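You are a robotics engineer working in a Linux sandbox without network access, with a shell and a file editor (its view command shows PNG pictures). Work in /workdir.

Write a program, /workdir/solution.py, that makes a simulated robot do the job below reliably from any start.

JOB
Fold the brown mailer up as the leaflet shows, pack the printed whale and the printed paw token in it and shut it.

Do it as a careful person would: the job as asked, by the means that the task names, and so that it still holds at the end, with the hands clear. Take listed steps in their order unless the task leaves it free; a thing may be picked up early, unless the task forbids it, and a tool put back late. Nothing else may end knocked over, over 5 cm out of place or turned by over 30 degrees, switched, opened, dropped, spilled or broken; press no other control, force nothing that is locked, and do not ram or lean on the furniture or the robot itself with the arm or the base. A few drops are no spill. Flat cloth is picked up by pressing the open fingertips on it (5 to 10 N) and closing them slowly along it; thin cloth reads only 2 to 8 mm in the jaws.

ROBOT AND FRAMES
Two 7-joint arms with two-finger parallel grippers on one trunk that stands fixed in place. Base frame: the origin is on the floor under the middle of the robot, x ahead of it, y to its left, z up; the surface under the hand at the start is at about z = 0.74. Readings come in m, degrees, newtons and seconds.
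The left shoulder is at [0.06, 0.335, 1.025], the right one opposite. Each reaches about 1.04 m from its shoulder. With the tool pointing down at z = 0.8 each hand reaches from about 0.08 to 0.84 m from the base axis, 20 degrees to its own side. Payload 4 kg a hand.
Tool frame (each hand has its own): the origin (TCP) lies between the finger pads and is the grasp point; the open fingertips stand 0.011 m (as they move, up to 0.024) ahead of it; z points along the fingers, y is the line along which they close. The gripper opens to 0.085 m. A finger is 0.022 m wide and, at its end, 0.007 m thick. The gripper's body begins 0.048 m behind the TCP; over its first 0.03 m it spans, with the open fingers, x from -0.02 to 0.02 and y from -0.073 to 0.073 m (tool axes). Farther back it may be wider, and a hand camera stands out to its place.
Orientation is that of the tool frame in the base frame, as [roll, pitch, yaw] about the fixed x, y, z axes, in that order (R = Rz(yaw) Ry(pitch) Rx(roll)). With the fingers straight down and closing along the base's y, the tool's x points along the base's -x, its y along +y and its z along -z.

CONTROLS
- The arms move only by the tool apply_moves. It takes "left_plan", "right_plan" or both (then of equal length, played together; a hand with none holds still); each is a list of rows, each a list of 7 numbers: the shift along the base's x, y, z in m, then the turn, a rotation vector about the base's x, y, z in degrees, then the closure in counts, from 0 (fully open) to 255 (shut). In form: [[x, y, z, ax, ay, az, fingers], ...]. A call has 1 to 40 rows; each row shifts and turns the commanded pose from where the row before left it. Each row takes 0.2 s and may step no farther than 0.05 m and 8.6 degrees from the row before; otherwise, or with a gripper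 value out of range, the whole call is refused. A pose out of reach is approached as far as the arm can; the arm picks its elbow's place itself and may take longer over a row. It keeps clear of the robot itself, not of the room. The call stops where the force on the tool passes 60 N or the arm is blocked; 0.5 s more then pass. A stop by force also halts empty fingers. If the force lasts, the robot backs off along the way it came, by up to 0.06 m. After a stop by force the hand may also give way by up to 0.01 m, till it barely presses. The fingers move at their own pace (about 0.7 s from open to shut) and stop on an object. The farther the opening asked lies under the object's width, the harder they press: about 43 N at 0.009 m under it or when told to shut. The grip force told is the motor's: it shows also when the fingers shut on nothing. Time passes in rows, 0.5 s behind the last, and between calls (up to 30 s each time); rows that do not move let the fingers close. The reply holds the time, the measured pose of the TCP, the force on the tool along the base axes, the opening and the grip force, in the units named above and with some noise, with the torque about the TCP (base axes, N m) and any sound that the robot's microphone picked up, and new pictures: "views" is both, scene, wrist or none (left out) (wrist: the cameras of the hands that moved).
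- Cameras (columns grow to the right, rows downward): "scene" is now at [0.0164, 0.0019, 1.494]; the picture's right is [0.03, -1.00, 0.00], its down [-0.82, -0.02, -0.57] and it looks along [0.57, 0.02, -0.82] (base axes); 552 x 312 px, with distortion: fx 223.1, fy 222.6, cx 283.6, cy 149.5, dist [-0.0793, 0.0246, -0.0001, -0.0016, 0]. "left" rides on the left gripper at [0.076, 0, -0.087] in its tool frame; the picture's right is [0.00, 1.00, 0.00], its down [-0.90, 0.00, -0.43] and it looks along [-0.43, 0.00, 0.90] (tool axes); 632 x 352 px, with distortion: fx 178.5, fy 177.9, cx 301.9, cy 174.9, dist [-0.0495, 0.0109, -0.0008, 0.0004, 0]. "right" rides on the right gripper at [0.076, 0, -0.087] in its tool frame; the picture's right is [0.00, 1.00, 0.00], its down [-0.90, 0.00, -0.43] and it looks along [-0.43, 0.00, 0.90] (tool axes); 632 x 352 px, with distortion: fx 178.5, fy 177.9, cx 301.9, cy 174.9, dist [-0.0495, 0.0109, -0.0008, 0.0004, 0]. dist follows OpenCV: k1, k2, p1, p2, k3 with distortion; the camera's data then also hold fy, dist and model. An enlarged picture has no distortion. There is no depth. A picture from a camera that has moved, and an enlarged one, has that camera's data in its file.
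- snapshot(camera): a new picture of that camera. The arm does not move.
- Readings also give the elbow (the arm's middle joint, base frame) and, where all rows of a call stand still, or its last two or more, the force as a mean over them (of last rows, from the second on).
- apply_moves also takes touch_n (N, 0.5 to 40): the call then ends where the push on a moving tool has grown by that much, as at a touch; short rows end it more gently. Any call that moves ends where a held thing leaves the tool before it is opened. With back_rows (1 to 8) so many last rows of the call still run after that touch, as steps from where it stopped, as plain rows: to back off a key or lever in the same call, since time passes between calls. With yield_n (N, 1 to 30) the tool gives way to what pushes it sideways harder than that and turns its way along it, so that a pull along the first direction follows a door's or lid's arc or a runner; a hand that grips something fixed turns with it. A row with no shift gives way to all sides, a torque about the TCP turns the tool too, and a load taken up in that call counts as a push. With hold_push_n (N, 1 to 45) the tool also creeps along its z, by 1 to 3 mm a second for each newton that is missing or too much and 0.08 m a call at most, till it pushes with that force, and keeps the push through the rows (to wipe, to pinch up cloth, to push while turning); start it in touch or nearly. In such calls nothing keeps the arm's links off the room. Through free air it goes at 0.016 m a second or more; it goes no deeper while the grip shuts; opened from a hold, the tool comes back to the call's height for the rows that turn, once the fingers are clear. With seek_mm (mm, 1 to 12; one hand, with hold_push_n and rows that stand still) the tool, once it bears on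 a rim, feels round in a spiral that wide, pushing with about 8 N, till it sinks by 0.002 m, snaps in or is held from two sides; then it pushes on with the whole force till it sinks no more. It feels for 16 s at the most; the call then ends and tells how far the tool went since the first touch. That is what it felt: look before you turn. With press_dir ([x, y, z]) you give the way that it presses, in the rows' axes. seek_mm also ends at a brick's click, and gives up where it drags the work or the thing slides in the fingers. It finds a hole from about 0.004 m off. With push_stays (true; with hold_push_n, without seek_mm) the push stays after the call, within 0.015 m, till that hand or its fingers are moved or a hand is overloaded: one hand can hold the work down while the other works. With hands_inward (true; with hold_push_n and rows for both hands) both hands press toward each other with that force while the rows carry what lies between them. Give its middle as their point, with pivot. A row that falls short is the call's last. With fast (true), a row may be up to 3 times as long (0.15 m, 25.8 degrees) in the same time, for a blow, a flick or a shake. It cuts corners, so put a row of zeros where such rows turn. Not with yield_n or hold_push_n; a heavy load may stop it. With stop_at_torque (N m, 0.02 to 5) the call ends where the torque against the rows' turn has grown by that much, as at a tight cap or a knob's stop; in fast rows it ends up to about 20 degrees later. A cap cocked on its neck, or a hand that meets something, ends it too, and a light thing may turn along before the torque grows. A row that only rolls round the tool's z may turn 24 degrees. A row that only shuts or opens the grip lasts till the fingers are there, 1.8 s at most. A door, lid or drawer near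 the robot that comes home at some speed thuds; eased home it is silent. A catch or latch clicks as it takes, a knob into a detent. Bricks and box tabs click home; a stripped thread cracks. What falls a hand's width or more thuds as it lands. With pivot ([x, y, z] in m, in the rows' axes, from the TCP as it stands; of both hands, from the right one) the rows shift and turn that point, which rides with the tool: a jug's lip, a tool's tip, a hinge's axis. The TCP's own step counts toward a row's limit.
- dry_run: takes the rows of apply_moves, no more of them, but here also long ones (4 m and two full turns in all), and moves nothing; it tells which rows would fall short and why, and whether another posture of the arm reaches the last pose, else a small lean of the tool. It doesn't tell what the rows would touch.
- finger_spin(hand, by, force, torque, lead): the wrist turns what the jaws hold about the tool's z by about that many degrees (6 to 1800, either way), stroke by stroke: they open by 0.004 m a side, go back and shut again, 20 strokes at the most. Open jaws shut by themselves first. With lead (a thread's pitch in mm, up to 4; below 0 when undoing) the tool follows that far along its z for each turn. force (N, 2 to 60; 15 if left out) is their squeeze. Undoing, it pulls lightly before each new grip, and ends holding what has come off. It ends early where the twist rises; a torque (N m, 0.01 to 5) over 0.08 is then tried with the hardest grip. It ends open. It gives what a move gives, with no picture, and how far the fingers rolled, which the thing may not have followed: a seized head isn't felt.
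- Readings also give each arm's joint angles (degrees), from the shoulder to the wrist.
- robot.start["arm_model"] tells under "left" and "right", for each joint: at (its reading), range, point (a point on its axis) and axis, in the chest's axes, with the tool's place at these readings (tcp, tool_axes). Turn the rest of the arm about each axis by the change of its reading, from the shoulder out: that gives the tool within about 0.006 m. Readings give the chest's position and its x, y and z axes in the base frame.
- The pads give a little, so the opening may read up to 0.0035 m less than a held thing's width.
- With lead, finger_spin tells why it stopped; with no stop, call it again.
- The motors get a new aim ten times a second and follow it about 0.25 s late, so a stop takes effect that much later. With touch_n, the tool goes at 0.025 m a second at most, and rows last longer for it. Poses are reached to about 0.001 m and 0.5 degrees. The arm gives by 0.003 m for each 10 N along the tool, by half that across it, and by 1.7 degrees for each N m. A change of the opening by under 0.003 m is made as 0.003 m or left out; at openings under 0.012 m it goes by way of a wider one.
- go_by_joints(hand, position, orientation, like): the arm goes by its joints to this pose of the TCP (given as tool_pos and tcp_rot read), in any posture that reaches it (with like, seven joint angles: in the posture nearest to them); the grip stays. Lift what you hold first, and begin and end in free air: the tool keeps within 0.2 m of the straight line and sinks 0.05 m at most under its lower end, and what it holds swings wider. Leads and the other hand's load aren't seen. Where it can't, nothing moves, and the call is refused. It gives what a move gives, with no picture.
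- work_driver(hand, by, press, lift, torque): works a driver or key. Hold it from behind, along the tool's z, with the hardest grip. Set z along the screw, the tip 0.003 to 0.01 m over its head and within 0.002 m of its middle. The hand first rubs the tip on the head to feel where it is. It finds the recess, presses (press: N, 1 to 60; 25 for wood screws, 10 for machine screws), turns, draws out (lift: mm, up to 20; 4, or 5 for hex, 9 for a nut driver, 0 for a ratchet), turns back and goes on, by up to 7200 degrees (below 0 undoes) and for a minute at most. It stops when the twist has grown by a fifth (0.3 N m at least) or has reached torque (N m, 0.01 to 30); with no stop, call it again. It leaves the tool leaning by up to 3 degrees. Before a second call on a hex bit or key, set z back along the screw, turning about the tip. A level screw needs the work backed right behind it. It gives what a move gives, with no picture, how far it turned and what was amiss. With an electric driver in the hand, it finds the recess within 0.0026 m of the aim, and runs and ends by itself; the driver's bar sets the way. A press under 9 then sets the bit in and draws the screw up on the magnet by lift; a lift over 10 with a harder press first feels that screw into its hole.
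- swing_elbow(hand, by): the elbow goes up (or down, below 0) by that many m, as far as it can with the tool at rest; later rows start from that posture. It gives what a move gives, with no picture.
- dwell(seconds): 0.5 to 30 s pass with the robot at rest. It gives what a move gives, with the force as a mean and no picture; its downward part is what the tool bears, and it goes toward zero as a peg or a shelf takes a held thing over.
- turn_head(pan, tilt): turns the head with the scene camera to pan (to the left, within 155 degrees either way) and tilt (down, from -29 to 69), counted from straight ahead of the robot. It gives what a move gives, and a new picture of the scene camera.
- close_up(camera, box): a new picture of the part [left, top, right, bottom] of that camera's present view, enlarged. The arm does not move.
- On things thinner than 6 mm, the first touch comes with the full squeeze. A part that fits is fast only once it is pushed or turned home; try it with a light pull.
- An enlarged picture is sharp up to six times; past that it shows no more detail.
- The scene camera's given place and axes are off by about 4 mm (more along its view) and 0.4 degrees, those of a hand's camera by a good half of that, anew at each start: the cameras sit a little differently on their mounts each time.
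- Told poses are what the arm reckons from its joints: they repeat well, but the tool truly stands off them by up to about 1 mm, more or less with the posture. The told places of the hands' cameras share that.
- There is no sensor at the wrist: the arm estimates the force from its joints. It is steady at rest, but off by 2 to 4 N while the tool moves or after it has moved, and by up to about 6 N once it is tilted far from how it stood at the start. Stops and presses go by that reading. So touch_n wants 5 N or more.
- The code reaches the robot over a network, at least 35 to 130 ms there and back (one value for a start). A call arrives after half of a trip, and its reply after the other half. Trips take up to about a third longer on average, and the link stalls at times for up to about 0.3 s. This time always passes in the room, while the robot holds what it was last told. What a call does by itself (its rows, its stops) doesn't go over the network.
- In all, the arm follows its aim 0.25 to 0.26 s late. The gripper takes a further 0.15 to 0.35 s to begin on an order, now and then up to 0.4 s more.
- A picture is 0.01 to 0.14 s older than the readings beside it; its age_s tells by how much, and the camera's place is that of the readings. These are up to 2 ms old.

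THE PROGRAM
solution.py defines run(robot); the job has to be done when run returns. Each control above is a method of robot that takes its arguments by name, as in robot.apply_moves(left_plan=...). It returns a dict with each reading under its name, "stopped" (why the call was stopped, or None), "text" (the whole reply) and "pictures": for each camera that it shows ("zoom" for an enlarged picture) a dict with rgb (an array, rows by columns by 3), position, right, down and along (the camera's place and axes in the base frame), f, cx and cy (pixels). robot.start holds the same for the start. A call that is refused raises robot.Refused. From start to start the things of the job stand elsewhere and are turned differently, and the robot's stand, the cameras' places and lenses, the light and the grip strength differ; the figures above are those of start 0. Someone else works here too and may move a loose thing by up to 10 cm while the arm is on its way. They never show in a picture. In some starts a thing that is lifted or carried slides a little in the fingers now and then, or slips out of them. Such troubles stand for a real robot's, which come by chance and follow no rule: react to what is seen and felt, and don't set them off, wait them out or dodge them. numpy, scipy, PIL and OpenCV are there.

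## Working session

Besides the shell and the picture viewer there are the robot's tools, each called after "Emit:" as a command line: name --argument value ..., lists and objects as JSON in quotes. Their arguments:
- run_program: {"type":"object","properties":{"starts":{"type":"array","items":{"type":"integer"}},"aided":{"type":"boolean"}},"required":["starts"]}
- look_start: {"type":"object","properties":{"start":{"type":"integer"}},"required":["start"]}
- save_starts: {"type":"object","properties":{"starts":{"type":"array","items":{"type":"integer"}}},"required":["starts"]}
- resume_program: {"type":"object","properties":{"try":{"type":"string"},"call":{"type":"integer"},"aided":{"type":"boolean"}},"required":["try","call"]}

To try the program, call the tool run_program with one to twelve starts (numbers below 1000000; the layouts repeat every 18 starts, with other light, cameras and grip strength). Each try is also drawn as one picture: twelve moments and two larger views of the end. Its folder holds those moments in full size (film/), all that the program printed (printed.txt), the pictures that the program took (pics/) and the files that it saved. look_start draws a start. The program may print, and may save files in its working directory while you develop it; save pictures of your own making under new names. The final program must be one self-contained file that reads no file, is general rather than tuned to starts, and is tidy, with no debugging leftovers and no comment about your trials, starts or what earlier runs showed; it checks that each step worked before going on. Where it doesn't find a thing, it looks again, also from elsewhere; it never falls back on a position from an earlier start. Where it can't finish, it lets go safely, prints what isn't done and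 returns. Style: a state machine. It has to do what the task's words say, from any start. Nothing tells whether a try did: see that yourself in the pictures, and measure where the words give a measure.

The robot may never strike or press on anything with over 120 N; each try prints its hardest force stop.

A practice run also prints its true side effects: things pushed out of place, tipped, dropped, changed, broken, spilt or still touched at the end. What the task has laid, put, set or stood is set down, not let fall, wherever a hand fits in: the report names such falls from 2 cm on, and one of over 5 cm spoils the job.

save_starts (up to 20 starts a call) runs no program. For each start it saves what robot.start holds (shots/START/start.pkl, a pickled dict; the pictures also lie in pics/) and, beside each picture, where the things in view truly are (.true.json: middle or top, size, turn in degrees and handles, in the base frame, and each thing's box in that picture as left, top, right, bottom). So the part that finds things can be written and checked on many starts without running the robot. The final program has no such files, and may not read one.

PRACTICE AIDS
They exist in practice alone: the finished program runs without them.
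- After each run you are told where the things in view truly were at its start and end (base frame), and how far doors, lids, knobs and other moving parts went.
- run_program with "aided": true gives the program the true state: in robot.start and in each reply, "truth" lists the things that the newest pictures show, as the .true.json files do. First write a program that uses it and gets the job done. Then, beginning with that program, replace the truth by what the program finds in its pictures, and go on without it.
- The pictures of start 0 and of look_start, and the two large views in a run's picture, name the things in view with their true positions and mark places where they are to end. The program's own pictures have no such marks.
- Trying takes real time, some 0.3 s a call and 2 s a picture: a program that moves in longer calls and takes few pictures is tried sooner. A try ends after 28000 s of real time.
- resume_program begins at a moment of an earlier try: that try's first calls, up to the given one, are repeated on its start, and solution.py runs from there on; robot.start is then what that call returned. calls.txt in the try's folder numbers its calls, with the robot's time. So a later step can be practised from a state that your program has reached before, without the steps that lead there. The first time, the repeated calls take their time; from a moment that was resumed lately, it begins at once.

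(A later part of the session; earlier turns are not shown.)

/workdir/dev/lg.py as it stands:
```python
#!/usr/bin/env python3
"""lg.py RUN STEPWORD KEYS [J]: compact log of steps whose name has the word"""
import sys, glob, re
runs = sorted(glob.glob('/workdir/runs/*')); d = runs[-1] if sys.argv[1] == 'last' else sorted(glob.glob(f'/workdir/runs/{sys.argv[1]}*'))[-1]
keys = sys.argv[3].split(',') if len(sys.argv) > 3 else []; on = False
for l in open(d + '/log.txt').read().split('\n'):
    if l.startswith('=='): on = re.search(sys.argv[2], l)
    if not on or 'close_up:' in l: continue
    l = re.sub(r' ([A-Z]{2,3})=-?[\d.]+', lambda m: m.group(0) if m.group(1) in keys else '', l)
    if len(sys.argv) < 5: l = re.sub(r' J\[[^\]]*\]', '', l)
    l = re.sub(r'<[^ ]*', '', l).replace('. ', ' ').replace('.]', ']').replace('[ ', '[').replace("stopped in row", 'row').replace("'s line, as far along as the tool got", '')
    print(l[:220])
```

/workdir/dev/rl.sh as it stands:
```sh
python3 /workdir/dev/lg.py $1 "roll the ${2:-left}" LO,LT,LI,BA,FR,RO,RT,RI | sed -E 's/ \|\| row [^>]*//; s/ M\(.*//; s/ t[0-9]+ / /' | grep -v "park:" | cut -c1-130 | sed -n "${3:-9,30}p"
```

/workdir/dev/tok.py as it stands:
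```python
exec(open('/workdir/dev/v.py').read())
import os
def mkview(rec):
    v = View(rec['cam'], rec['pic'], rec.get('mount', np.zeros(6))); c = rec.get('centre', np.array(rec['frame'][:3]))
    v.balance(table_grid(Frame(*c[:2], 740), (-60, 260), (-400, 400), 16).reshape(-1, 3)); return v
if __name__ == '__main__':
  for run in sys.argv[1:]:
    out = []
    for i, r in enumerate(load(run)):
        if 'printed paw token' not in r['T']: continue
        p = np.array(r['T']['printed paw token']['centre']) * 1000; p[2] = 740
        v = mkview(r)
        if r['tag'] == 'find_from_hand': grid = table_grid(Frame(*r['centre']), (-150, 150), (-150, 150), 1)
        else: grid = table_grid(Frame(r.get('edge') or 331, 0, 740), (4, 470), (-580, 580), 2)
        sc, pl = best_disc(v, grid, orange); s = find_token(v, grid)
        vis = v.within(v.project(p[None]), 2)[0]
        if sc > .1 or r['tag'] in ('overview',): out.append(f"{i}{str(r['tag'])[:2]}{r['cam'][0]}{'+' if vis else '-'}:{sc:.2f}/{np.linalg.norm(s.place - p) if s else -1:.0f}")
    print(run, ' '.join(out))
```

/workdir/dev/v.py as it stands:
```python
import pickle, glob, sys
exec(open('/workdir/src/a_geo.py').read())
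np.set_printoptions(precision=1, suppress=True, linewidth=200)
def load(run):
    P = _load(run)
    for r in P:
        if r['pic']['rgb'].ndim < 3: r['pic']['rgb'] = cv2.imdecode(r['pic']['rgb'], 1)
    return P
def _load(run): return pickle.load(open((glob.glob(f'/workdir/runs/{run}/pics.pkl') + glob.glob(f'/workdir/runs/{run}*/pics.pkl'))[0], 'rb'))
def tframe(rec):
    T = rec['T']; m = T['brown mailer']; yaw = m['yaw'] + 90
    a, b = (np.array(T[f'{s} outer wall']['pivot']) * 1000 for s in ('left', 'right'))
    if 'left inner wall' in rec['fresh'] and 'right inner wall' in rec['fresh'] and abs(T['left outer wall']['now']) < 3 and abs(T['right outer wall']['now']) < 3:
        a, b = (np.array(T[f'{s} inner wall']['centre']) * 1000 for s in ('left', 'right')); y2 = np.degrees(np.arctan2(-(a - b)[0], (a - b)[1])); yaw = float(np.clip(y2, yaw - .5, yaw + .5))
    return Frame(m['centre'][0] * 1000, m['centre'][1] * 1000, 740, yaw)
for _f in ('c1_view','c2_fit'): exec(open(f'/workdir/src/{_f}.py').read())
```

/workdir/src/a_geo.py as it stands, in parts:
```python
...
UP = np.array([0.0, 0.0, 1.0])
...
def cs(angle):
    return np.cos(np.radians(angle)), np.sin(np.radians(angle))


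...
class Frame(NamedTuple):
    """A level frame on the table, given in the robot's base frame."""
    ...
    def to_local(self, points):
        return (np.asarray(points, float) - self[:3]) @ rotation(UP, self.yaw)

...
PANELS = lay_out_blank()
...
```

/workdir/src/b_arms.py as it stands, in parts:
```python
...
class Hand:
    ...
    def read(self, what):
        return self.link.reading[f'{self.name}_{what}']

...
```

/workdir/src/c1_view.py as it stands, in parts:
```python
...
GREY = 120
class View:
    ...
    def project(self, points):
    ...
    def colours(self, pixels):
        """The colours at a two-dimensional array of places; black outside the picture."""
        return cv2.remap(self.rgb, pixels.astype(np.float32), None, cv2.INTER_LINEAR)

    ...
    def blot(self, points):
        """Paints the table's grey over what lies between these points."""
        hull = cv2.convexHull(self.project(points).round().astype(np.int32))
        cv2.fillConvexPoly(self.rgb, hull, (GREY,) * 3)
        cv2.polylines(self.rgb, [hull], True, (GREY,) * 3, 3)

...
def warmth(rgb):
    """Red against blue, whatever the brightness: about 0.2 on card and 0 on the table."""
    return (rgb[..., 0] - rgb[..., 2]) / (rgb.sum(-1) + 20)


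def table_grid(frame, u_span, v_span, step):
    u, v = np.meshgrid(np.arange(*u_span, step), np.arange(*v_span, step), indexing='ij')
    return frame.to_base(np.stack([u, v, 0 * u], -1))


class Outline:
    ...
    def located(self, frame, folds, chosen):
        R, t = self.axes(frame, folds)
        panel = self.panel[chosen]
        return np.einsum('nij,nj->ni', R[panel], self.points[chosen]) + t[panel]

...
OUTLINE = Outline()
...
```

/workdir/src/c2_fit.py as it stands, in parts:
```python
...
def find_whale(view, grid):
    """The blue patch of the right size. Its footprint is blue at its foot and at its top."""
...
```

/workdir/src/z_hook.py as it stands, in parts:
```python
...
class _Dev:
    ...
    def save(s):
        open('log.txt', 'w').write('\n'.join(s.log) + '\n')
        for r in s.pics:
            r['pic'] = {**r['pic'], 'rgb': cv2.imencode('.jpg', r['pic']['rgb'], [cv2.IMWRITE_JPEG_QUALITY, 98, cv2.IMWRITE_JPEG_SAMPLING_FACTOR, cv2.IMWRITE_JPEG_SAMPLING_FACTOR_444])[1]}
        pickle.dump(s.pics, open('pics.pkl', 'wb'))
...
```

Emit:
run_program --starts '[2,3,4,6,7,10]' --aided true

```text
start 2: the program ran to its end; ended at 743 s after 329 calls; force stops 0; side effects: none; picture: runs/057_start2/film.png
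truly, at the start (base frame, m): brown mailer middle [0.478, 0.076, 0.741], turned -103.0 degrees; printed whale middle [0.598, 0.326, 0.748], turned 148.0 degrees; brown mailer inside top [0.481, 0.075, 0.743], turned -103.0 degrees; printed paw token middle [0.585, -0.251, 0.748], turned -79.0 degrees; brown mailer left inner wall middle [0.518, 0.249, 0.741], turned to -0.0 degrees (shut 90.0, open 0.0); brown mailer left wall top middle [0.511, 0.218, 0.741], turned to -0.0 degrees (shut 90.0, open 0.0); brown mailer left outer wall middle [0.503, 0.186, 0.741], turned to -0.0 degrees (shut 90.0, open 0.0); brown mailer left front ear middle [0.425, 0.192, 0.741], turned to -0.0 degrees (shut 90.0, open 0.0); brown mailer left back ear middle [0.575, 0.157, 0.741], turned to 0.0 degrees (shut 90.0, open 0.0); brown mailer right inner wall middle [0.437, -0.097, 0.741], turned to 0.0 degrees (shut 90.0, open 0.0); brown mailer right wall top middle [0.444, -0.066, 0.741], turned to -0.0 degrees (shut 90.0, open 0.0); brown mailer left lid wing middle [0.65, 0.132, 0.741], turned to 0.0 degrees (shut 90.0, open 0.0); brown mailer front wall middle [0.401, 0.094, 0.741], turned to -0.0 degrees (shut 90.0, open 0.0); brown mailer right outer wall middle [0.452, -0.034, 0.741], turned to -0.0 degrees (shut 90.0, open 0.0); brown mailer right back ear middle [0.53, -0.04, 0.741], turned to 0.0 degrees (shut 90.0, open 0.0); brown mailer back wall middle [0.554, 0.058, 0.741], turned to 0.0 degrees (shut 90.0, open 0.0)
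truly, at the end (base frame, m): brown mailer middle [0.474, 0.02, 0.741], turned -90.0 degrees; printed whale middle [0.476, 0.053, 0.751], turned 5.0 degrees; brown mailer right wall top middle [0.474, -0.06, 0.8], turned to 94.1 degrees (shut 90.0, open 0.0); brown mailer left wall top middle [0.474, 0.1, 0.8], turned to 93.9 degrees (shut 90.0, open 0.0); brown mailer right outer wall middle [0.474, -0.064, 0.771], turned to 89.5 degrees (shut 90.0, open 0.0); brown mailer left outer wall middle [0.474, 0.103, 0.771], turned to 89.5 degrees (shut 90.0, open 0.0); brown mailer right inner wall middle [0.474, -0.056, 0.771], turned to 85.2 degrees (shut 90.0, open 0.0); brown mailer right lid wing middle [0.476, -0.052, 0.777], turned to 91.3 degrees (shut 90.0, open 0.0); brown mailer left inner wall middle [0.474, 0.096, 0.771], turned to 85.4 degrees (shut 90.0, open 0.0); brown mailer left back ear middle [0.501, 0.1, 0.769], turned to 89.4 degrees (shut 90.0, open 0.0); shipping box middle [0.748, -0.232, 0.77], turned -33.0 degrees; brown mailer lid middle [0.475, 0.02, 0.798], turned to 91.4 degrees (shut 90.0, open 0.0); brown mailer back wall middle [0.523, 0.02, 0.771], turned to 91.1 degrees (shut 90.0, open 0.0); brown mailer tuck flap middle [0.428, 0.02, 0.77], turned to 88.1 degrees (shut 90.0, open 0.0); brown mailer front wall middle [0.425, 0.02, 0.771], turned to 89.3 degrees (shut 90.0, open 0.0)
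truly, parts that move: brown mailer left inner wall turns from 90 (shut) to 0 (open) degrees: -0 at the start, -0 to 100.8 on the way, 85.4 at the end; brown mailer left wall top turns from 90 (shut) to 0 (open) degrees: -0 at the start, -0 to 98.5 on the way, 93.9 at the end; brown mailer left outer wall turns from 90 (shut) to 0 (open) degrees: -0 at the start, -0 to 90.5 on the way, 89.5 at the end; brown mailer left front ear turns from 90 (shut) to 0 (open) degrees: -0 at the start, -2.2 to 157.9 on the way, 89.5 at the end; brown mailer left back ear turns from 90 (shut) to 0 (open) degrees: 0 at the start, -43.3 to 157.5 on the way, 89.4 at the end; brown mailer right inner wall turns from 90 (shut) to 0 (open) degrees: 0 at the start, 0 to 109.2 on the way, 85.2 at the end; brown mailer right wall top turns from 90 (shut) to 0 (open) degrees: -0 at the start, -0.4 to 98.9 on the way, 94.1 at the end; brown mailer left lid wing turns from 90 (shut) to 0 (open) degrees: 0 at the start, 0 to 157.8 on the way, 92.8 at the end
pack the whale: the whale is not under the hand
The mailer is folded, packed and shut.
real 1153s

start 3: the program ran to its end; ended at 742 s after 329 calls; force stops 0; side effects: none; picture: runs/057_start3/film.png
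truly, at the start (base frame, m): brown mailer middle [0.478, -0.091, 0.741], turned -110.0 degrees; printed whale middle [0.526, 0.302, 0.748], turned 29.0 degrees; brown mailer inside top [0.481, -0.093, 0.743], turned -110.0 degrees; printed paw token middle [0.525, -0.309, 0.748], turned -117.0 degrees; brown mailer right back ear middle [0.514, -0.213, 0.741], turned to 0.0 degrees (shut 90.0, open 0.0); brown mailer right wall top middle [0.427, -0.228, 0.741], turned to -0.0 degrees (shut 90.0, open 0.0); brown mailer right inner wall middle [0.415, -0.258, 0.741], turned to -0.0 degrees (shut 90.0, open 0.0); brown mailer right outer wall middle [0.438, -0.197, 0.741], turned to -0.0 degrees (shut 90.0, open 0.0); brown mailer left front ear middle [0.441, 0.03, 0.741], turned to -0.0 degrees (shut 90.0, open 0.0); brown mailer left inner wall middle [0.54, 0.075, 0.741], turned to -0.0 degrees (shut 90.0, open 0.0); brown mailer left wall top middle [0.529, 0.045, 0.741], turned to -0.0 degrees (shut 90.0, open 0.0); brown mailer right lid wing middle [0.59, -0.233, 0.741], turned to 0.0 degrees (shut 90.0, open 0.0); brown mailer left outer wall middle [0.517, 0.015, 0.741], turned to -0.0 degrees (shut 90.0, open 0.0); brown mailer right front ear middle [0.37, -0.159, 0.741], turned to -0.0 degrees (shut 90.0, open 0.0); brown mailer back wall middle [0.551, -0.119, 0.741], turned to -0.0 degrees (shut 90.0, open 0.0); brown mailer lid middle [0.623, -0.146, 0.741], turned to -0.0 degrees (shut 90.0, open 0.0)
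truly, at the end (base frame, m): printed whale middle [0.478, 0.019, 0.751], turned 3.0 degrees; brown mailer right wall top middle [0.475, -0.096, 0.8], turned to 94.2 degrees (shut 90.0, open 0.0); brown mailer left wall top middle [0.476, 0.065, 0.8], turned to 93.9 degrees (shut 90.0, open 0.0); brown mailer right outer wall middle [0.475, -0.099, 0.771], turned to 89.5 degrees (shut 90.0, open 0.0); brown mailer left outer wall middle [0.476, 0.068, 0.771], turned to 89.5 degrees (shut 90.0, open 0.0); brown mailer right inner wall middle [0.475, -0.092, 0.771], turned to 85.1 degrees (shut 90.0, open 0.0); brown mailer right lid wing middle [0.477, -0.087, 0.777], turned to 91.5 degrees (shut 90.0, open 0.0); brown mailer left inner wall middle [0.476, 0.061, 0.771], turned to 85.4 degrees (shut 90.0, open 0.0); shipping box middle [0.721, -0.342, 0.77], turned 29.0 degrees; brown mailer lid middle [0.476, -0.016, 0.798], turned to 91.5 degrees (shut 90.0, open 0.0); brown mailer back wall middle [0.524, -0.016, 0.771], turned to 91.1 degrees (shut 90.0, open 0.0); brown mailer front wall middle [0.426, -0.015, 0.771], turned to 89.3 degrees (shut 90.0, open 0.0)
truly, parts that move: brown mailer right back ear turns from 90 (shut) to 0 (open) degrees: 0 at the start, -35.9 to 157.2 on the way, 89.4 at the end; brown mailer right wall top turns from 90 (shut) to 0 (open) degrees: -0 at the start, -0.4 to 98.7 on the way, 94.2 at the end; brown mailer right inner wall turns from 90 (shut) to 0 (open) degrees: -0 at the start, -0 to 108.2 on the way, 85.1 at the end; brown mailer right outer wall turns from 90 (shut) to 0 (open) degrees: -0 at the start, -0 to 90.4 on the way, 89.5 at the end; brown mailer left front ear turns from 90 (shut) to 0 (open) degrees: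 -0 at the start, -12.1 to 157.9 on the way, 89.4 at the end; brown mailer left inner wall turns from 90 (shut) to 0 (open) degrees: -0 at the start, -0 to 108.6 on the way, 85.4 at the end; brown mailer left wall top turns from 90 (shut) to 0 (open) degrees: -0 at the start, -0 to 98 on the way, 93.9 at the end; brown mailer right lid wing turns from 90 (shut) to 0 (open) degrees: 0 at the start, -1 to 157.1 on the way, 91.5 at the end
The mailer is folded, packed and shut.
real 1134s

start 4: the program ran to its end; ended at 775 s after 331 calls; force stops 0; side effects: none; picture: runs/057_start4/film.png
truly, at the start (base frame, m): brown mailer middle [0.532, -0.009, 0.741], turned -118.0 degrees; printed whale middle [0.585, 0.298, 0.748], turned -93.0 degrees; brown mailer inside top [0.535, -0.011, 0.743], turned -118.0 degrees; printed paw token middle [0.574, -0.309, 0.748], turned -113.0 degrees; brown mailer left front ear middle [0.511, 0.117, 0.741], turned to -0.0 degrees (shut 90.0, open 0.0); brown mailer left wall top middle [0.6, 0.12, 0.741], turned to -0.0 degrees (shut 90.0, open 0.0); brown mailer right back ear middle [0.553, -0.134, 0.741], turned to 0.0 degrees (shut 90.0, open 0.0); brown mailer right inner wall middle [0.449, -0.166, 0.741], turned to -0.0 degrees (shut 90.0, open 0.0); brown mailer right wall top middle [0.464, -0.138, 0.741], turned to -0.0 degrees (shut 90.0, open 0.0); brown mailer left outer wall middle [0.584, 0.091, 0.741], turned to -0.0 degrees (shut 90.0, open 0.0); brown mailer left inner wall middle [0.615, 0.149, 0.741], turned to -0.0 degrees (shut 90.0, open 0.0); brown mailer right outer wall middle [0.479, -0.109, 0.741], turned to -0.0 degrees (shut 90.0, open 0.0); brown mailer right lid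 wing middle [0.625, -0.164, 0.741], turned to 0.0 degrees (shut 90.0, open 0.0); brown mailer front wall middle [0.463, 0.028, 0.741], turned to 0.0 degrees (shut 90.0, open 0.0); brown mailer right front ear middle [0.416, -0.062, 0.741], turned to -0.0 degrees (shut 90.0, open 0.0); brown mailer left back ear middle [0.647, 0.045, 0.741], turned to 0.0 degrees (shut 90.0, open 0.0)
truly, at the end (base frame, m): printed whale middle [0.482, 0.019, 0.751], turned 3.0 degrees; brown mailer right wall top middle [0.474, -0.096, 0.8], turned to 94.0 degrees (shut 90.0, open 0.0); brown mailer left wall top middle [0.477, 0.064, 0.8], turned to 93.8 degrees (shut 90.0, open 0.0); brown mailer right outer wall middle [0.474, -0.099, 0.771], turned to 89.5 degrees (shut 90.0, open 0.0); brown mailer left outer wall middle [0.477, 0.068, 0.771], turned to 89.5 degrees (shut 90.0, open 0.0); brown mailer right inner wall middle [0.474, -0.092, 0.771], turned to 85.3 degrees (shut 90.0, open 0.0); brown mailer left inner wall middle [0.477, 0.06, 0.771], turned to 85.5 degrees (shut 90.0, open 0.0); shipping box middle [0.759, -0.334, 0.77], turned -43.0 degrees; brown mailer lid middle [0.476, -0.016, 0.798], turned to 91.4 degrees (shut 90.0, open 0.0); brown mailer back wall middle [0.524, -0.017, 0.771], turned to 91.1 degrees (shut 90.0, open 0.0); brown mailer tuck flap middle [0.429, -0.015, 0.77], turned to 88.1 degrees (shut 90.0, open 0.0); brown mailer front wall middle [0.426, -0.015, 0.771], turned to 89.3 degrees (shut 90.0, open 0.0)
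truly, parts that move: brown mailer left front ear turns from 90 (shut) to 0 (open) degrees: -0 at the start, -14.3 to 157.8 on the way, 89.4 at the end; brown mailer left wall top turns from 90 (shut) to 0 (open) degrees: -0 at the start, -0 to 98.2 on the way, 93.8 at the end; brown mailer right back ear turns from 90 (shut) to 0 (open) degrees: 0 at the start, -36.8 to 161.3 on the way, 89.4 at the end; brown mailer right inner wall turns from 90 (shut) to 0 (open) degrees: -0 at the start, -0 to 109.8 on the way, 85.3 at the end; brown mailer right wall top turns from 90 (shut) to 0 (open) degrees: -0 at the start, -0.4 to 98.9 on the way, 94 at the end; brown mailer left outer wall turns from 90 (shut) to 0 (open) degrees: -0 at the start, -0 to 90.5 on the way, 89.5 at the end; brown mailer left inner wall turns from 90 (shut) to 0 (open) degrees: -0 at the start, -0 to 108.8 on the way, 85.5 at the end; brown mailer right outer wall turns from 90 (shut) to 0 (open) degrees: -0 at the start, -0 to 90.5 on the way, 89.5 at the end
The mailer is folded, packed and shut.
real 1168s

start 6: the program ran to its end; ended at 743 s after 321 calls; force stops 0; side effects: none; picture: runs/057_start6/film.png
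truly, at the start (base frame, m): brown mailer middle [0.475, 0.031, 0.741], turned -73.0 degrees; printed whale middle [0.549, 0.263, 0.748], turned -52.0 degrees; brown mailer inside top [0.479, 0.032, 0.743], turned -73.0 degrees; printed paw token middle [0.511, -0.257, 0.748], turned -104.0 degrees; brown mailer left back ear middle [0.519, 0.15, 0.741], turned to 0.0 degrees (shut 90.0, open 0.0); brown mailer left wall top middle [0.432, 0.17, 0.741], turned to -0.0 degrees (shut 90.0, open 0.0); brown mailer left inner wall middle [0.422, 0.2, 0.741], turned to -0.0 degrees (shut 90.0, open 0.0); brown mailer left outer wall middle [0.442, 0.138, 0.741], turned to -0.0 degrees (shut 90.0, open 0.0); brown mailer left lid wing middle [0.596, 0.166, 0.741], turned to 0.0 degrees (shut 90.0, open 0.0); brown mailer back wall middle [0.55, 0.054, 0.741], turned to -0.0 degrees (shut 90.0, open 0.0); brown mailer left front ear middle [0.371, 0.104, 0.741], turned to -0.0 degrees (shut 90.0, open 0.0); brown mailer lid middle [0.623, 0.077, 0.741], turned to -0.0 degrees (shut 90.0, open 0.0); brown mailer tuck flap middle [0.693, 0.098, 0.741], turned to -0.0 degrees (shut 90.0, open 0.0); brown mailer front wall middle [0.4, 0.007, 0.741], turned to 0.0 degrees (shut 90.0, open 0.0); brown mailer right inner wall middle [0.528, -0.139, 0.741], turned to -0.0 degrees (shut 90.0, open 0.0); brown mailer right wall top middle [0.518, -0.109, 0.741], turned to -0.0 degrees (shut 90.0, open 0.0)
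truly, at the end (base frame, m): printed whale middle [0.478, 0.023, 0.751], turned 9.0 degrees; brown mailer right wall top middle [0.476, -0.091, 0.8], turned to 94.1 degrees (shut 90.0, open 0.0); brown mailer left wall top middle [0.473, 0.069, 0.8], turned to 93.9 degrees (shut 90.0, open 0.0); brown mailer right outer wall middle [0.476, -0.094, 0.771], turned to 89.5 degrees (shut 90.0, open 0.0); brown mailer left outer wall middle [0.473, 0.073, 0.771], turned to 89.5 degrees (shut 90.0, open 0.0); brown mailer right inner wall middle [0.476, -0.087, 0.771], turned to 85.2 degrees (shut 90.0, open 0.0); brown mailer left inner wall middle [0.473, 0.066, 0.771], turned to 85.4 degrees (shut 90.0, open 0.0); brown mailer right lid wing middle [0.477, -0.081, 0.777], turned to 94.7 degrees (shut 90.0, open 0.0); brown mailer left lid wing middle [0.475, 0.06, 0.777], turned to 94.1 degrees (shut 90.0, open 0.0); shipping box middle [0.76, -0.383, 0.77], turned 0.0 degrees; brown mailer lid middle [0.475, -0.011, 0.798], turned to 91.5 degrees (shut 90.0, open 0.0); brown mailer back wall middle [0.523, -0.01, 0.771], turned to 91.1 degrees (shut 90.0, open 0.0); brown mailer front wall middle [0.425, -0.012, 0.771], turned to 89.3 degrees (shut 90.0, open 0.0)
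truly, parts that move: brown mailer left back ear turns from 90 (shut) to 0 (open) degrees: 0 at the start, -36.2 to 157.2 on the way, 89.4 at the end; brown mailer left wall top turns from 90 (shut) to 0 (open) degrees: -0 at the start, -0 to 98 on the way, 93.9 at the end; brown mailer left inner wall turns from 90 (shut) to 0 (open) degrees: -0 at the start, -0 to 100.6 on the way, 85.4 at the end; brown mailer left outer wall turns from 90 (shut) to 0 (open) degrees: -0 at the start, -0 to 90.5 on the way, 89.5 at the end; brown mailer left lid wing turns from 90 (shut) to 0 (open) degrees: 0 at the start, 0 to 159.9 on the way, 94.1 at the end; brown mailer back wall turns from 90 (shut) to 0 (open) degrees: -0 at the start, -0 to 150.2 on the way, 91.1 at the end; brown mailer left front ear turns from 90 (shut) to 0 (open) degrees: -0 at the start, -14.9 to 158.4 on the way, 89.4 at the end; brown mailer lid turns from 90 (shut) to 0 (open) degrees: -0 at the start, -5.6 to 91.5 on the way, 91.5 at the end
The mailer is folded, packed and shut.
real 1158s

start 7: the program ran to its end; ended at 778 s after 351 calls; force stops 0; side effects: none; picture: runs/057_start7/film.png
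truly, at the start (base frame, m): brown mailer middle [0.491, -0.026, 0.741], turned -71.0 degrees; printed whale middle [0.543, 0.299, 0.748], turned 109.0 degrees; brown mailer inside top [0.494, -0.025, 0.743], turned -71.0 degrees; printed paw token middle [0.533, -0.3, 0.748], turned -55.0 degrees; brown mailer left inner wall middle [0.433, 0.142, 0.741], turned to -0.0 degrees (shut 90.0, open 0.0); brown mailer left back ear middle [0.531, 0.095, 0.741], turned to 0.0 degrees (shut 90.0, open 0.0); brown mailer left wall top middle [0.443, 0.112, 0.741], turned to -0.0 degrees (shut 90.0, open 0.0); brown mailer left outer wall middle [0.454, 0.081, 0.741], turned to -0.0 degrees (shut 90.0, open 0.0); brown mailer left lid wing middle [0.607, 0.113, 0.741], turned to 0.0 degrees (shut 90.0, open 0.0); brown mailer left front ear middle [0.385, 0.045, 0.741], turned to -0.0 degrees (shut 90.0, open 0.0); brown mailer back wall middle [0.565, -0.001, 0.741], turned to -0.0 degrees (shut 90.0, open 0.0); brown mailer right inner wall middle [0.548, -0.194, 0.741], turned to -0.0 degrees (shut 90.0, open 0.0); brown mailer lid middle [0.638, 0.024, 0.741], turned to -0.0 degrees (shut 90.0, open 0.0); brown mailer right wall top middle [0.538, -0.164, 0.741], turned to -0.0 degrees (shut 90.0, open 0.0); brown mailer right front ear middle [0.451, -0.147, 0.741], turned to -0.0 degrees (shut 90.0, open 0.0); brown mailer right outer wall middle [0.527, -0.133, 0.741], turned to -0.0 degrees (shut 90.0, open 0.0)
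truly, at the end (base frame, m): brown mailer middle [0.475, -0.045, 0.741], turned -90.0 degrees; printed whale middle [0.48, -0.009, 0.751], turned 6.0 degrees; brown mailer right wall top middle [0.475, -0.125, 0.8], turned to 94.2 degrees (shut 90.0, open 0.0); brown mailer left wall top middle [0.474, 0.035, 0.8], turned to 93.9 degrees (shut 90.0, open 0.0); brown mailer right outer wall middle [0.475, -0.128, 0.771], turned to 89.6 degrees (shut 90.0, open 0.0); brown mailer left outer wall middle [0.474, 0.039, 0.771], turned to 89.6 degrees (shut 90.0, open 0.0); brown mailer right back ear middle [0.502, -0.125, 0.769], turned to 89.4 degrees (shut 90.0, open 0.0); brown mailer right inner wall middle [0.475, -0.121, 0.771], turned to 85.1 degrees (shut 90.0, open 0.0); brown mailer right lid wing middle [0.477, -0.115, 0.777], turned to 94.0 degrees (shut 90.0, open 0.0); brown mailer left inner wall middle [0.474, 0.032, 0.771], turned to 85.4 degrees (shut 90.0, open 0.0); brown mailer left lid wing middle [0.476, 0.026, 0.777], turned to 92.7 degrees (shut 90.0, open 0.0); shipping box middle [0.754, -0.389, 0.77], turned -138.0 degrees; brown mailer lid middle [0.475, -0.045, 0.798], turned to 91.4 degrees (shut 90.0, open 0.0); brown mailer back wall middle [0.523, -0.045, 0.771], turned to 91.1 degrees (shut 90.0, open 0.0); brown mailer tuck flap middle [0.428, -0.045, 0.77], turned to 88.1 degrees (shut 90.0, open 0.0); brown mailer front wall middle [0.425, -0.045, 0.771], turned to 89.3 degrees (shut 90.0, open 0.0)
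truly, parts that move: brown mailer left inner wall turns from 90 (shut) to 0 (open) degrees: -0 at the start, -0 to 110.9 on the way, 85.4 at the end; brown mailer left back ear turns from 90 (shut) to 0 (open) degrees: 0 at the start, -37.4 to 157.7 on the way, 89.4 at the end; brown mailer left wall top turns from 90 (shut) to 0 (open) degrees: -0 at the start, -0 to 98.2 on the way, 93.9 at the end; brown mailer left outer wall turns from 90 (shut) to 0 (open) degrees: -0 at the start, -0 to 90.5 on the way, 89.6 at the end; brown mailer left lid wing turns from 90 (shut) to 0 (open) degrees: 0 at the start, 0 to 157.6 on the way, 92.7 at the end; brown mailer left front ear turns from 90 (shut) to 0 (open) degrees: -0 at the start, -12.9 to 158.7 on the way, 89.5 at the end; brown mailer back wall turns from 90 (shut) to 0 (open) degrees: -0 at the start, -0 to 150.5 on the way, 91.1 at the end; brown mailer right inner wall turns from 90 (shut) to 0 (open) degrees: -0 at the start, -0 to 99.6 on the way, 85.1 at the end
pack the whale: the thing slipped out of the left hand
The mailer is folded, packed and shut.
real 1176s

start 10: the program ran to its end; ended at 758 s after 320 calls; force stops 0; side effects: none; picture: runs/057_start10/film.png
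truly, at the start (base frame, m): brown mailer middle [0.539, -0.069, 0.741], turned -72.0 degrees; printed whale middle [0.562, 0.279, 0.748], turned 42.0 degrees; brown mailer inside top [0.543, -0.068, 0.743], turned -72.0 degrees; printed paw token middle [0.58, -0.389, 0.748], turned -109.0 degrees; brown mailer left inner wall middle [0.483, 0.1, 0.741], turned to -0.0 degrees (shut 90.0, open 0.0); brown mailer left wall top middle [0.493, 0.069, 0.741], turned to -0.0 degrees (shut 90.0, open 0.0); brown mailer left outer wall middle [0.503, 0.038, 0.741], turned to -0.0 degrees (shut 90.0, open 0.0); brown mailer left back ear middle [0.58, 0.051, 0.741], turned to 0.0 degrees (shut 90.0, open 0.0); brown mailer left lid wing middle [0.657, 0.068, 0.741], turned to 0.0 degrees (shut 90.0, open 0.0); brown mailer right front ear middle [0.498, -0.19, 0.741], turned to -0.0 degrees (shut 90.0, open 0.0); brown mailer left front ear middle [0.434, 0.003, 0.741], turned to -0.0 degrees (shut 90.0, open 0.0); brown mailer right wall top middle [0.585, -0.208, 0.741], turned to -0.0 degrees (shut 90.0, open 0.0); brown mailer right outer wall middle [0.574, -0.176, 0.741], turned to -0.0 degrees (shut 90.0, open 0.0); brown mailer right inner wall middle [0.595, -0.238, 0.741], turned to -0.0 degrees (shut 90.0, open 0.0); brown mailer front wall middle [0.465, -0.094, 0.741], turned to 0.0 degrees (shut 90.0, open 0.0); brown mailer back wall middle [0.614, -0.044, 0.741], turned to -0.0 degrees (shut 90.0, open 0.0)
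truly, at the end (base frame, m): printed whale middle [0.482, 0.017, 0.751], turned 6.0 degrees; brown mailer left wall top middle [0.478, 0.063, 0.8], turned to 94.0 degrees (shut 90.0, open 0.0); brown mailer right wall top middle [0.476, -0.098, 0.8], turned to 94.1 degrees (shut 90.0, open 0.0); brown mailer left outer wall middle [0.478, 0.066, 0.771], turned to 89.6 degrees (shut 90.0, open 0.0); brown mailer right outer wall middle [0.476, -0.101, 0.771], turned to 89.5 degrees (shut 90.0, open 0.0); brown mailer left inner wall middle [0.478, 0.059, 0.771], turned to 85.3 degrees (shut 90.0, open 0.0); brown mailer right inner wall middle [0.476, -0.094, 0.771], turned to 85.2 degrees (shut 90.0, open 0.0); brown mailer right lid wing middle [0.478, -0.088, 0.777], turned to 94.0 degrees (shut 90.0, open 0.0); shipping box middle [0.737, -0.447, 0.77], turned -38.0 degrees; brown mailer lid middle [0.478, -0.017, 0.798], turned to 91.4 degrees (shut 90.0, open 0.0); brown mailer back wall middle [0.526, -0.018, 0.771], turned to 91.1 degrees (shut 90.0, open 0.0); brown mailer front wall middle [0.428, -0.017, 0.771], turned to 89.3 degrees (shut 90.0, open 0.0)
truly, parts that move: brown mailer left inner wall turns from 90 (shut) to 0 (open) degrees: -0 at the start, -0 to 100.4 on the way, 85.3 at the end; brown mailer left wall top turns from 90 (shut) to 0 (open) degrees: -0 at the start, -0 to 98.1 on the way, 94 at the end; brown mailer left outer wall turns from 90 (shut) to 0 (open) degrees: -0 at the start, -0 to 90.5 on the way, 89.6 at the end; brown mailer left back ear turns from 90 (shut) to 0 (open) degrees: 0 at the start, -35.8 to 157.5 on the way, 89.4 at the end; brown mailer left lid wing turns from 90 (shut) to 0 (open) degrees: 0 at the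 start, 0 to 157.1 on the way, 92.4 at the end; brown mailer right front ear turns from 90 (shut) to 0 (open) degrees: -0 at the start, -11.6 to 157.4 on the way, 89.4 at the end; brown mailer left front ear turns from 90 (shut) to 0 (open) degrees: -0 at the start, -11.6 to 159 on the way, 89.5 at the end; brown mailer right wall top turns from 90 (shut) to 0 (open) degrees: -0 at the start, -0.4 to 98.4 on the way, 94.1 at the end
The mailer is folded, packed and shut.
real 1176s
```

```bash
cd /workdir; python3 dev/sum.py 057 | cut -c1-150 | grep -v "find things\|lift lid"; ls -la runs/057_start2
```

```text
===== 057_start10
29 slide blank to the: M434,-12,-2 err [-0.2 -1.7 0.1] f61
64 raise front wall: FR=84 M433,-14,-3 f59
86 raise back wall: FR=81 BA=89 LBE=-17 RBE=-17 M433,-14,-3 LBE+11 RBE+11 f45
98 slide mailer back: BA=85 M471,-16,0 f88
117 fold left ears in: FR=74 BA=75 LFE=93 LBE=92 M471,-16,0 LW-6 TU+5 f55
136 fold right ears in: BA=78 RFE=93 RBE=93 M471,-16,0 f78
150 square back wall: BA=90 M471,-16,0 f83
182 roll left wall ove: FR=90 LFE=89 LBE=89 LO=90 LT=94 LI=85 M471,-17,0 f89
214 roll right wall ov: RFE=89 RBE=89 RO=90 RT=94 RI=85 M472,-17,0 f91
235 pack whale: M472,-17,0 w[ 5. 35. 11.]y6t0 p[ 108. -372. 8.]y-109t0 f90
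256 pack token: M472,-17,0 w[ 5. 35. 11.]y6t0 p[ -3. -32. 11.]y-114t0 f90
270 crease tuck flap: TU=67 M474,-16,0 err [ 0.2 -1.5 -0. ] f90
283 fold left wing in: LW=92 M476,-16,0 f89
298 fold right wing in: RW=94 M476,-17,0 f87
320 shut lid: LID=91 TU=88 M477,-17,-1 err [ 0.1 -1.5 0.3] f96
===== 057_start2
28 slide blank to the: M430,26,-2 f56
63 raise front wall: FR=80 M(436,24,765,-3,t28) err [-5.8 -0.6 -0.1] f77
85 raise back wall: FR=76 BA=90 LBE=-21 RBE=-21 M429,25,-3 LBE+23 RBE+24 f33
97 slide mailer back: BA=86 M471,23,0 LBE+24 RBE+22 f77
116 fold left ears in: FR=72 BA=77 LFE=93 LBE=92 M471,23,1 RBE+23 f76
135 fold right ears in: RFE=92 RBE=93 M471,23,1 f84
149 square back wall: BA=91 M471,23,1 f83
181 roll left wall ove: FR=90 LFE=89 LBE=89 LO=90 LT=94 LI=85 M473,21,0 f88
212 roll right wall ov: RFE=89 RBE=89 RO=90 RT=94 RI=85 M472,22,1 f91
233 pack whale: M472,22,1 whale!601 w[ 4. 33. 11.]y5t0 p[ 108. -275. 8.]y-79t0 f91
244 pack whale: M472,22,1 w[ 4. 33. 11.]y5t0 p[ 108. -275. 8.]y-79t0 f91
265 pack token: M472,22,1 w[ 4. 33. 11.]y5t0 p[ -3. -32. 11.]y-81t0 f92
279 crease tuck flap: TU=67 M473,21,1 f91
292 fold left wing in: LW=93 M473,22,0 f88
307 fold right wing in: RW=91 M474,21,1 f88
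329 shut lid: LID=91 TU=88 M474,20,0 f96
===== 057_start3
28 slide blank to the: M393,-6,-1 f69
40 slide blank to the: M384,-9,0 LFE+6 f65
75 raise front wall: FR=84 M(388,-10,764,-2,t27) err [-6.5 -0.4 0.5] f86
97 raise back wall: FR=81 BA=89 LBE=-17 RBE=-17 M381,-10,-2 RBE+11 LBE+12 f46
109 slide mailer back: BA=84 M472,-12,0 f89
128 fold left ears in: FR=75 BA=77 LFE=92 LBE=93 M472,-12,0 TU+5 f83
147 fold right ears in: RFE=93 RBE=92 M472,-12,0 f82
161 square back wall: BA=90 M472,-12,0 f85
193 roll left wall ove: FR=90 LBE=89 LO=90 LT=94 LI=85 M473,-13,0 f90
224 roll right wall ov: RFE=89 RBE=89 RO=90 RT=94 RI=85 M473,-13,0 f92
245 pack whale: M473,-13,0 w[ 4. 34. 11.]y4t0 p[ 52. -296. 8.]y-117t0 f92
266 pack token: M473,-13,0 w[ 4. 34. 11.]y4t0 p[ -3. -32. 11.]y-118t0 f92
280 crease tuck flap: TU=66 M474,-14,1 f92
293 fold left wing in: LW=93 M475,-13,0 f91
308 fold right wing in: RW=92 M475,-14,0 f89
329 shut lid: LID=92 TU=88 M475,-16,0 f97
===== 057_start4
28 slide blank to the: M443,-7,-5 FR+6 f65
40 slide blank to the: M433,-9,0 FR+6 f64
75 raise front wall: FR=84 M432,-11,-2 f61
97 raise back wall: FR=81 BA=89 LBE=-18 RBE=-18 M432,-10,-2 RBE+12 LBE+12 f39
109 slide mailer back: M470,-13,0 f83
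128 fold left ears in: FR=74 BA=77 LFE=92 LBE=93 M470,-12,1 LW-4 f47
147 fold right ears in: LFE=86 RFE=92 RBE=95 M470,-12,0 RW-7 TU+9 LW-8 f52
161 square back wall: BA=90 M470,-13,0 TU+11 f44
194 roll left wall ove: FR=90 LFE=89 LBE=89 LO=90 LT=94 LI=85 M472,-14,0 TU+12 LW-4 f47
226 roll right wall ov: RFE=89 RBE=90 RO=90 RT=94 RI=85 M471,-14,0 TU+15 f57
247 pack whale: M471,-14,0 TU+15 w[ 7. 36. 11.]y4t0 p[ 103. -295. 8.]y-113t0 f59
268 pack token: M471,-13,0 TU+10 w[ 7. 35. 11.]y4t0 p[ -3. -33. 11.]y-117t0 f66
282 crease tuck flap: TU=68 M473,-13,0 f86
295 fold left wing in: LW=91 M475,-13,0 f85
310 fold right wing in: RW=97 M476,-14,-1 f86
331 shut lid: LID=91 TU=88 M476,-16,-1 f93
===== 057_start6
29 slide blank to the: M383,-4,-2 f47
64 raise front wall: FR=85 M(390,-6,765,-3,t28) err [-5.9 -0.2 -0.3] f74
86 raise back wall: FR=82 BA=89 LBE=-18 RBE=-18 M383,-5,-3 LBE+20 RBE+12 f50
98 slide mailer back: BA=84 M473,-8,2 LBE+21 f82
117 fold left ears in: FR=75 BA=76 LFE=93 LBE=92 M472,-8,2 f84
136 fold right ears in: RFE=92 RBE=93 M472,-8,2 f80
150 square back wall: BA=90 M472,-8,2 f83
182 roll left wall ove: FR=90 LFE=89 LBE=89 LO=90 LT=94 LI=85 M472,-10,2 f87
215 roll right wall ov: RFE=89 RBE=89 RO=90 RT=94 RI=85 M472,-10,2 f90
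236 pack whale: M472,-10,2 w[ 4. 35. 11.]y9t0 p[ 30. -248. 8.]y-104t0 f89
257 pack token: M472,-10,2 w[ 4. 35. 11.]y9t0 p[ -1. -32. 11.]y-102t0 f90
271 crease tuck flap: TU=66 M473,-9,2 f90
284 fold left wing in: LW=94 M474,-9,2 f88
299 fold right wing in: RW=95 M474,-10,1 f86
321 shut lid: LID=92 TU=88 M475,-11,1 f93
===== 057_start7
29 slide blank to the: M381,-35,-4 f68
41 slide blank to the: M383,-37,0 f68
76 raise front wall: FR=84 M382,-39,-2 f62
98 raise back wall: FR=81 BA=90 LBE=-18 RBE=-18 M381,-39,-2 LBE+12 RBE+12 f42
110 slide mailer back: BA=84 M472,-42,0 f89
129 fold left ears in: FR=73 BA=78 LFE=93 LBE=93 M472,-42,0 f86
148 fold right ears in: LFE=89 RFE=94 RBE=93 M473,-42,0 LFE+5 f81
162 square back wall: BA=90 M473,-42,0 f83
193 roll left wall ove: FR=90 LBE=89 LO=90 LT=94 LI=85 M473,-44,0 f87
225 roll right wall ov: RFE=89 RBE=89 RO=90 RT=94 RI=85 M472,-43,1 f90
246 pack whale: M472,-43,1 w[ 17. 216. 8.]y-11t0 p[ 57. -258. 8.]y-55t0 f90
267 pack whale: M472,-43,1 w[ 7. 36. 11.]y6t0 p[ 57. -258. 8.]y-55t0 f90
288 pack token: M472,-43,1 w[ 7. 36. 11.]y6t0 p[ -5. -32. 11.]y-60t0 f91
302 crease tuck flap: TU=66 M473,-43,1 f91
315 fold left wing in: LW=93 M474,-43,1 f89
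330 fold right wing in: RW=94 M474,-44,1 f88
351 shut lid: LID=91 TU=88 M475,-45,0 f96
total 10020
drwxr-xr-x  4 agent agent    4096 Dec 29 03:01 .
drwxr-xr-x 77 agent agent    4096 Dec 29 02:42 ..
-rw-r--r--  1 agent agent    7465 Jan  1  1970 calls.txt
drwxr-xr-x  2 agent agent    4096 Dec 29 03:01 film
-rw-r--r--  1 agent agent 1599958 Jan  1  1970 film.png
-rw-r--r--  1 agent agent   52391 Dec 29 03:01 log.txt
drwxr-xr-x  2 agent agent    4096 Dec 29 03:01 pics
-rw-r--r--  1 agent agent 8496616 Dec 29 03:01 pics.pkl
-rw-r--r--  1 agent agent      98 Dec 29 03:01 printed.txt
-rw-r--r--  1 agent agent   76009 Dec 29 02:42 solution.py
```

```bash
cd /workdir; python3 dev/lg.py 057_start2 'raise the back|left ears' BA,LBE,RBE,LFE | sed -E 's/ \|\| row [^>]*//; s/ t[0-9]+ / /; s/ M\(.*//' | cut -c1-130 | grep -v "feel_down\|park\|lift"; for s in 2 3 4 6 7 10; do grep -c "roll_side" runs/057_start$s/log.txt; done
```

```text
== raise the back wall
#64 hold_floor:949 R[22 -10 53] F[0 1 2] w0.0 > BA=28
#67 press:344 R[22 -10 24] F[-1 -1 15] w0.0 > BA=27
#68 raise_back:1012 L[221 70 71] F[2 -1 2] w0.0 > BA=27
#70 raise_back:1016 R[-0 -174 51] F[1 -1 1] w54.7 > BA=27
#73 press:344 R[1 -173 24] F[-4 -4 36] w57.5 > BA=27
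#74 raise_back:1018 L[30 71 189] F[3 -2 1] w0.0 > BA=95
#75 raise_back:1019 L[26 33 51] F[12 -0 21] w0.0 > BA=142 LBE=-7 RBE=-7
#76 wait:252 > BA=152 LBE=-43 RBE=-43
#77 raise_back:1023 L[142 70 167] F[3 -1 0] w0.0 > BA=91 LBE=-21 RBE=-21
#85 raise the back wall: BA=90 LBE=-21 RBE=-21
== fold the left ears in
#98 pin_floor:1034 R[-9 -25 46] F[-1 2 2] w40.0 > BA=86 LBE=-21 RBE=-21
#101 press:344 R[-9 -24 24] F[-5 -6 35] w42.3 > BA=86 LBE=-21 RBE=-21
#102 fold_ears:1049 L[28 71 31] F[1 -0 2] w0.0 > BA=77 LBE=158 RBE=-21
#103 fold_ears:1049 L[28 71 31] F[2 -0 2] w0.0 > BA=77 LBE=158 RBE=-21
#104 fold_ears:1050 L[29 159 46] F[3 -2 -0] w0.0 > BA=77 LBE=92 RBE=-21
#105 fold_ears:1049 L[-29 70 31] F[2 -1 2] w0.0 > BA=77 LFE=158 LBE=92 RBE=-21
#106 fold_ears:1049 L[-29 70 31] F[2 -1 2] w0.0 > BA=77 LFE=158 LBE=92 RBE=-21
#107 fold_ears:1050 L[-31 159 46] F[3 -2 2] w0.0 > BA=77 LFE=93 LBE=92 RBE=-21
#108 fold_ears:1052 L[-1 137 34] F[3 -2 0] w36.1 > BA=77 LFE=93 LBE=92 RBE=-21
#116 fold the left ears in: BA=77 LFE=93 LBE=92 RBE=-21
55
55
57
57
55
56
```

```bash
cd /workdir; cat > tmp/falsew.py <<'E'
exec(open('/workdir/dev/tok.py').read().split("if __name__")[0])
P=load(sys.argv[1]); n=int(sys.argv[2])
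r=[r for r in P if r['tag']=='overview' and r['n']<=n][-1]
v=mkview(r); grid=table_grid(Frame(r['edge'],0,740),(4,470),(-580,580),2)
im=np.ascontiguousarray(v.picture['rgb']).copy()
for p in v.project(np.vstack([grid[0,::8],grid[-1,::8],grid[::8,0],grid[::8,-1]])): cv2.circle(im,tuple(np.round(p).astype(int)),0,(255,0,0),-1)
s=find_whale(v,grid); print(s.place,len(s.cover)*4, r['edge'])
for p in v.project(s.cover[::3]+8*UP): cv2.circle(im,tuple(np.round(p).astype(int)),0,(0,255,0),-1)
from PIL import Image
Image.fromarray(cv2.resize(im,None,fx=2,fy=2)).save('/workdir/tmp/ft.png')
E
python3 tmp/falsew.py 057_start2 233; python3 dev/lg.py 057_start2 'pack the whale' | sed -n '20,34p' | cut -c1-140
```

```text
[ 411.3 -545.7  740. ] 1908 380.1655877264756
== pack the whale
#234 t528 pick:1269 R[-65 -565 149] F[1 -1 1] w60.0 > M(472,22,741,1,t0)
#235 t0 snapshot:756 > M(472,22,741,1,t0)
#236 t530 lift:335 R[-66 -565 219] F[0 2 -1] w60.0 > M(472,22,741,1,t0)
#237 t532 lift:335 R[-65 -565 270] F[-1 -0 -2] w60.0 > M(472,22,741,1,t0)
#238 t534 back_off:1457 R[0 -317 270] F[-0 -1 0] w60.0 > M(472,22,741,1,t0)
#239 t537 by_joints:355 R[0 -317 210] F[-1 1 2] w60.0 > M(472,22,741,1,t0)
#240 t538 park:364 R[0 -316 211] F[1 -0 2] w60.0 > M(472,22,741,1,t0)
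#244 t538 pack the whale: M(472,22,741,1,t0) | err [-0.4 -1.1 -0.5] LI+5 LT-4 RI+5 RT-4 w[4 33 11]y5t0 p[108 -275 8]y-79t0 fit0.91
```

View /workdir/tmp/ft.png

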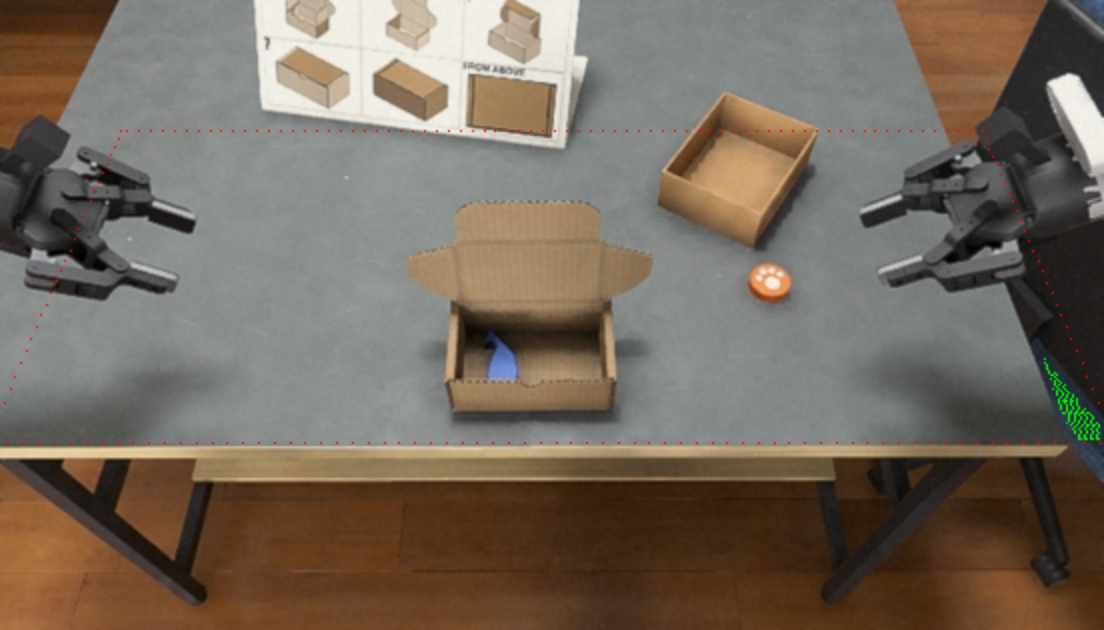

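```bash
cd /workdir; cat > tmp/ring.py <<'E'
exec(open('/workdir/dev/tok.py').read().split("if __name__")[0])
ring = 60 * np.array([(*cs(angle), 0) for angle in range(0, 360, 10)])
for run in sys.argv[1:]:
    res={}
    for r in load(run):
        if r['tag']!='overview' or not r.get('edge'): continue
        v=mkview(r); grid=table_grid(Frame(r['edge'],0,740),(4,470),(-580,580),2); fr=tframe(r); folds={**r['belief'],**r['folds']}
        for i in range(len(PANELS)): v.blot(OUTLINE.located(fr,folds,OUTLINE.panel==i))
        for f,n in ((find_whale,'printed whale'),(find_token,'printed paw token')):
            p=np.array(r['T'][n]['centre'])*1000; inside=np.abs(fr.to_local(p)[:2]).max()<75; hit=False
            for k in range(3):
                s=f(v,grid)
                if not s: break
                c=v.colours(v.project(s.place+ring)[None])[0]; true=np.linalg.norm((s.place-p)[:2])<30; hit|=true
                res.setdefault((n[8],true),[]).append([((np.abs(warmth(c))<0.09)&(c.mean(-1)>t*GREY)).mean() for t in (.3,.4,.5,.6)])
                v.blot(s.cover+8*UP)
            if not hit and not inside: res.setdefault((n[8],'miss'),[]).append([r['n']]*4)
    print(run, *[f"{k[0]}{str(k[1])[0]}x{len(a)} {np.round((np.min(a,0) if k[1] else np.max(a,0))*100).astype(int)}" for k,a in res.items()])
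E
python3 tmp/ring.py 057_start2 057_start3 057_start4 057_start6 057_start7 057_start10 051_start1 051_start5 051_start8 051_start15 051_start16
```

```text
057_start2 wTx10 [100 100 100 100] wFx17 [33 31 28 28] pTx12 [100  97  97  92]
057_start3 wTx11 [97 97 97 97] pTx12 [100 100 100 100]
057_start4 wTx11 [100 100 100 100] pTx12 [100 100 100 100]
057_start6 wTx10 [97 97 97 97] pTx11 [100 100 100 100]
057_start7 wTx12 [100 100 100 100] pTx13 [100 100 100 100]
057_start10 wTx10 [97 97 97 97] pTx11 [94 94 94 94]
051_start1 wTx6 [100 100 100 100] pTx6 [100 100 100 100]
051_start5 wTx6 [100 100 100 100] pTx6 [100 100 100 100]
051_start8 wTx6 [100 100 100 100] pTx6 [100 100 100 100]
051_start15 wTx6 [100 100 100 100] pTx6 [100 100 100 100]
051_start16 wTx6 [92 92 92 92] pTx6 [100 100 100  89]
```

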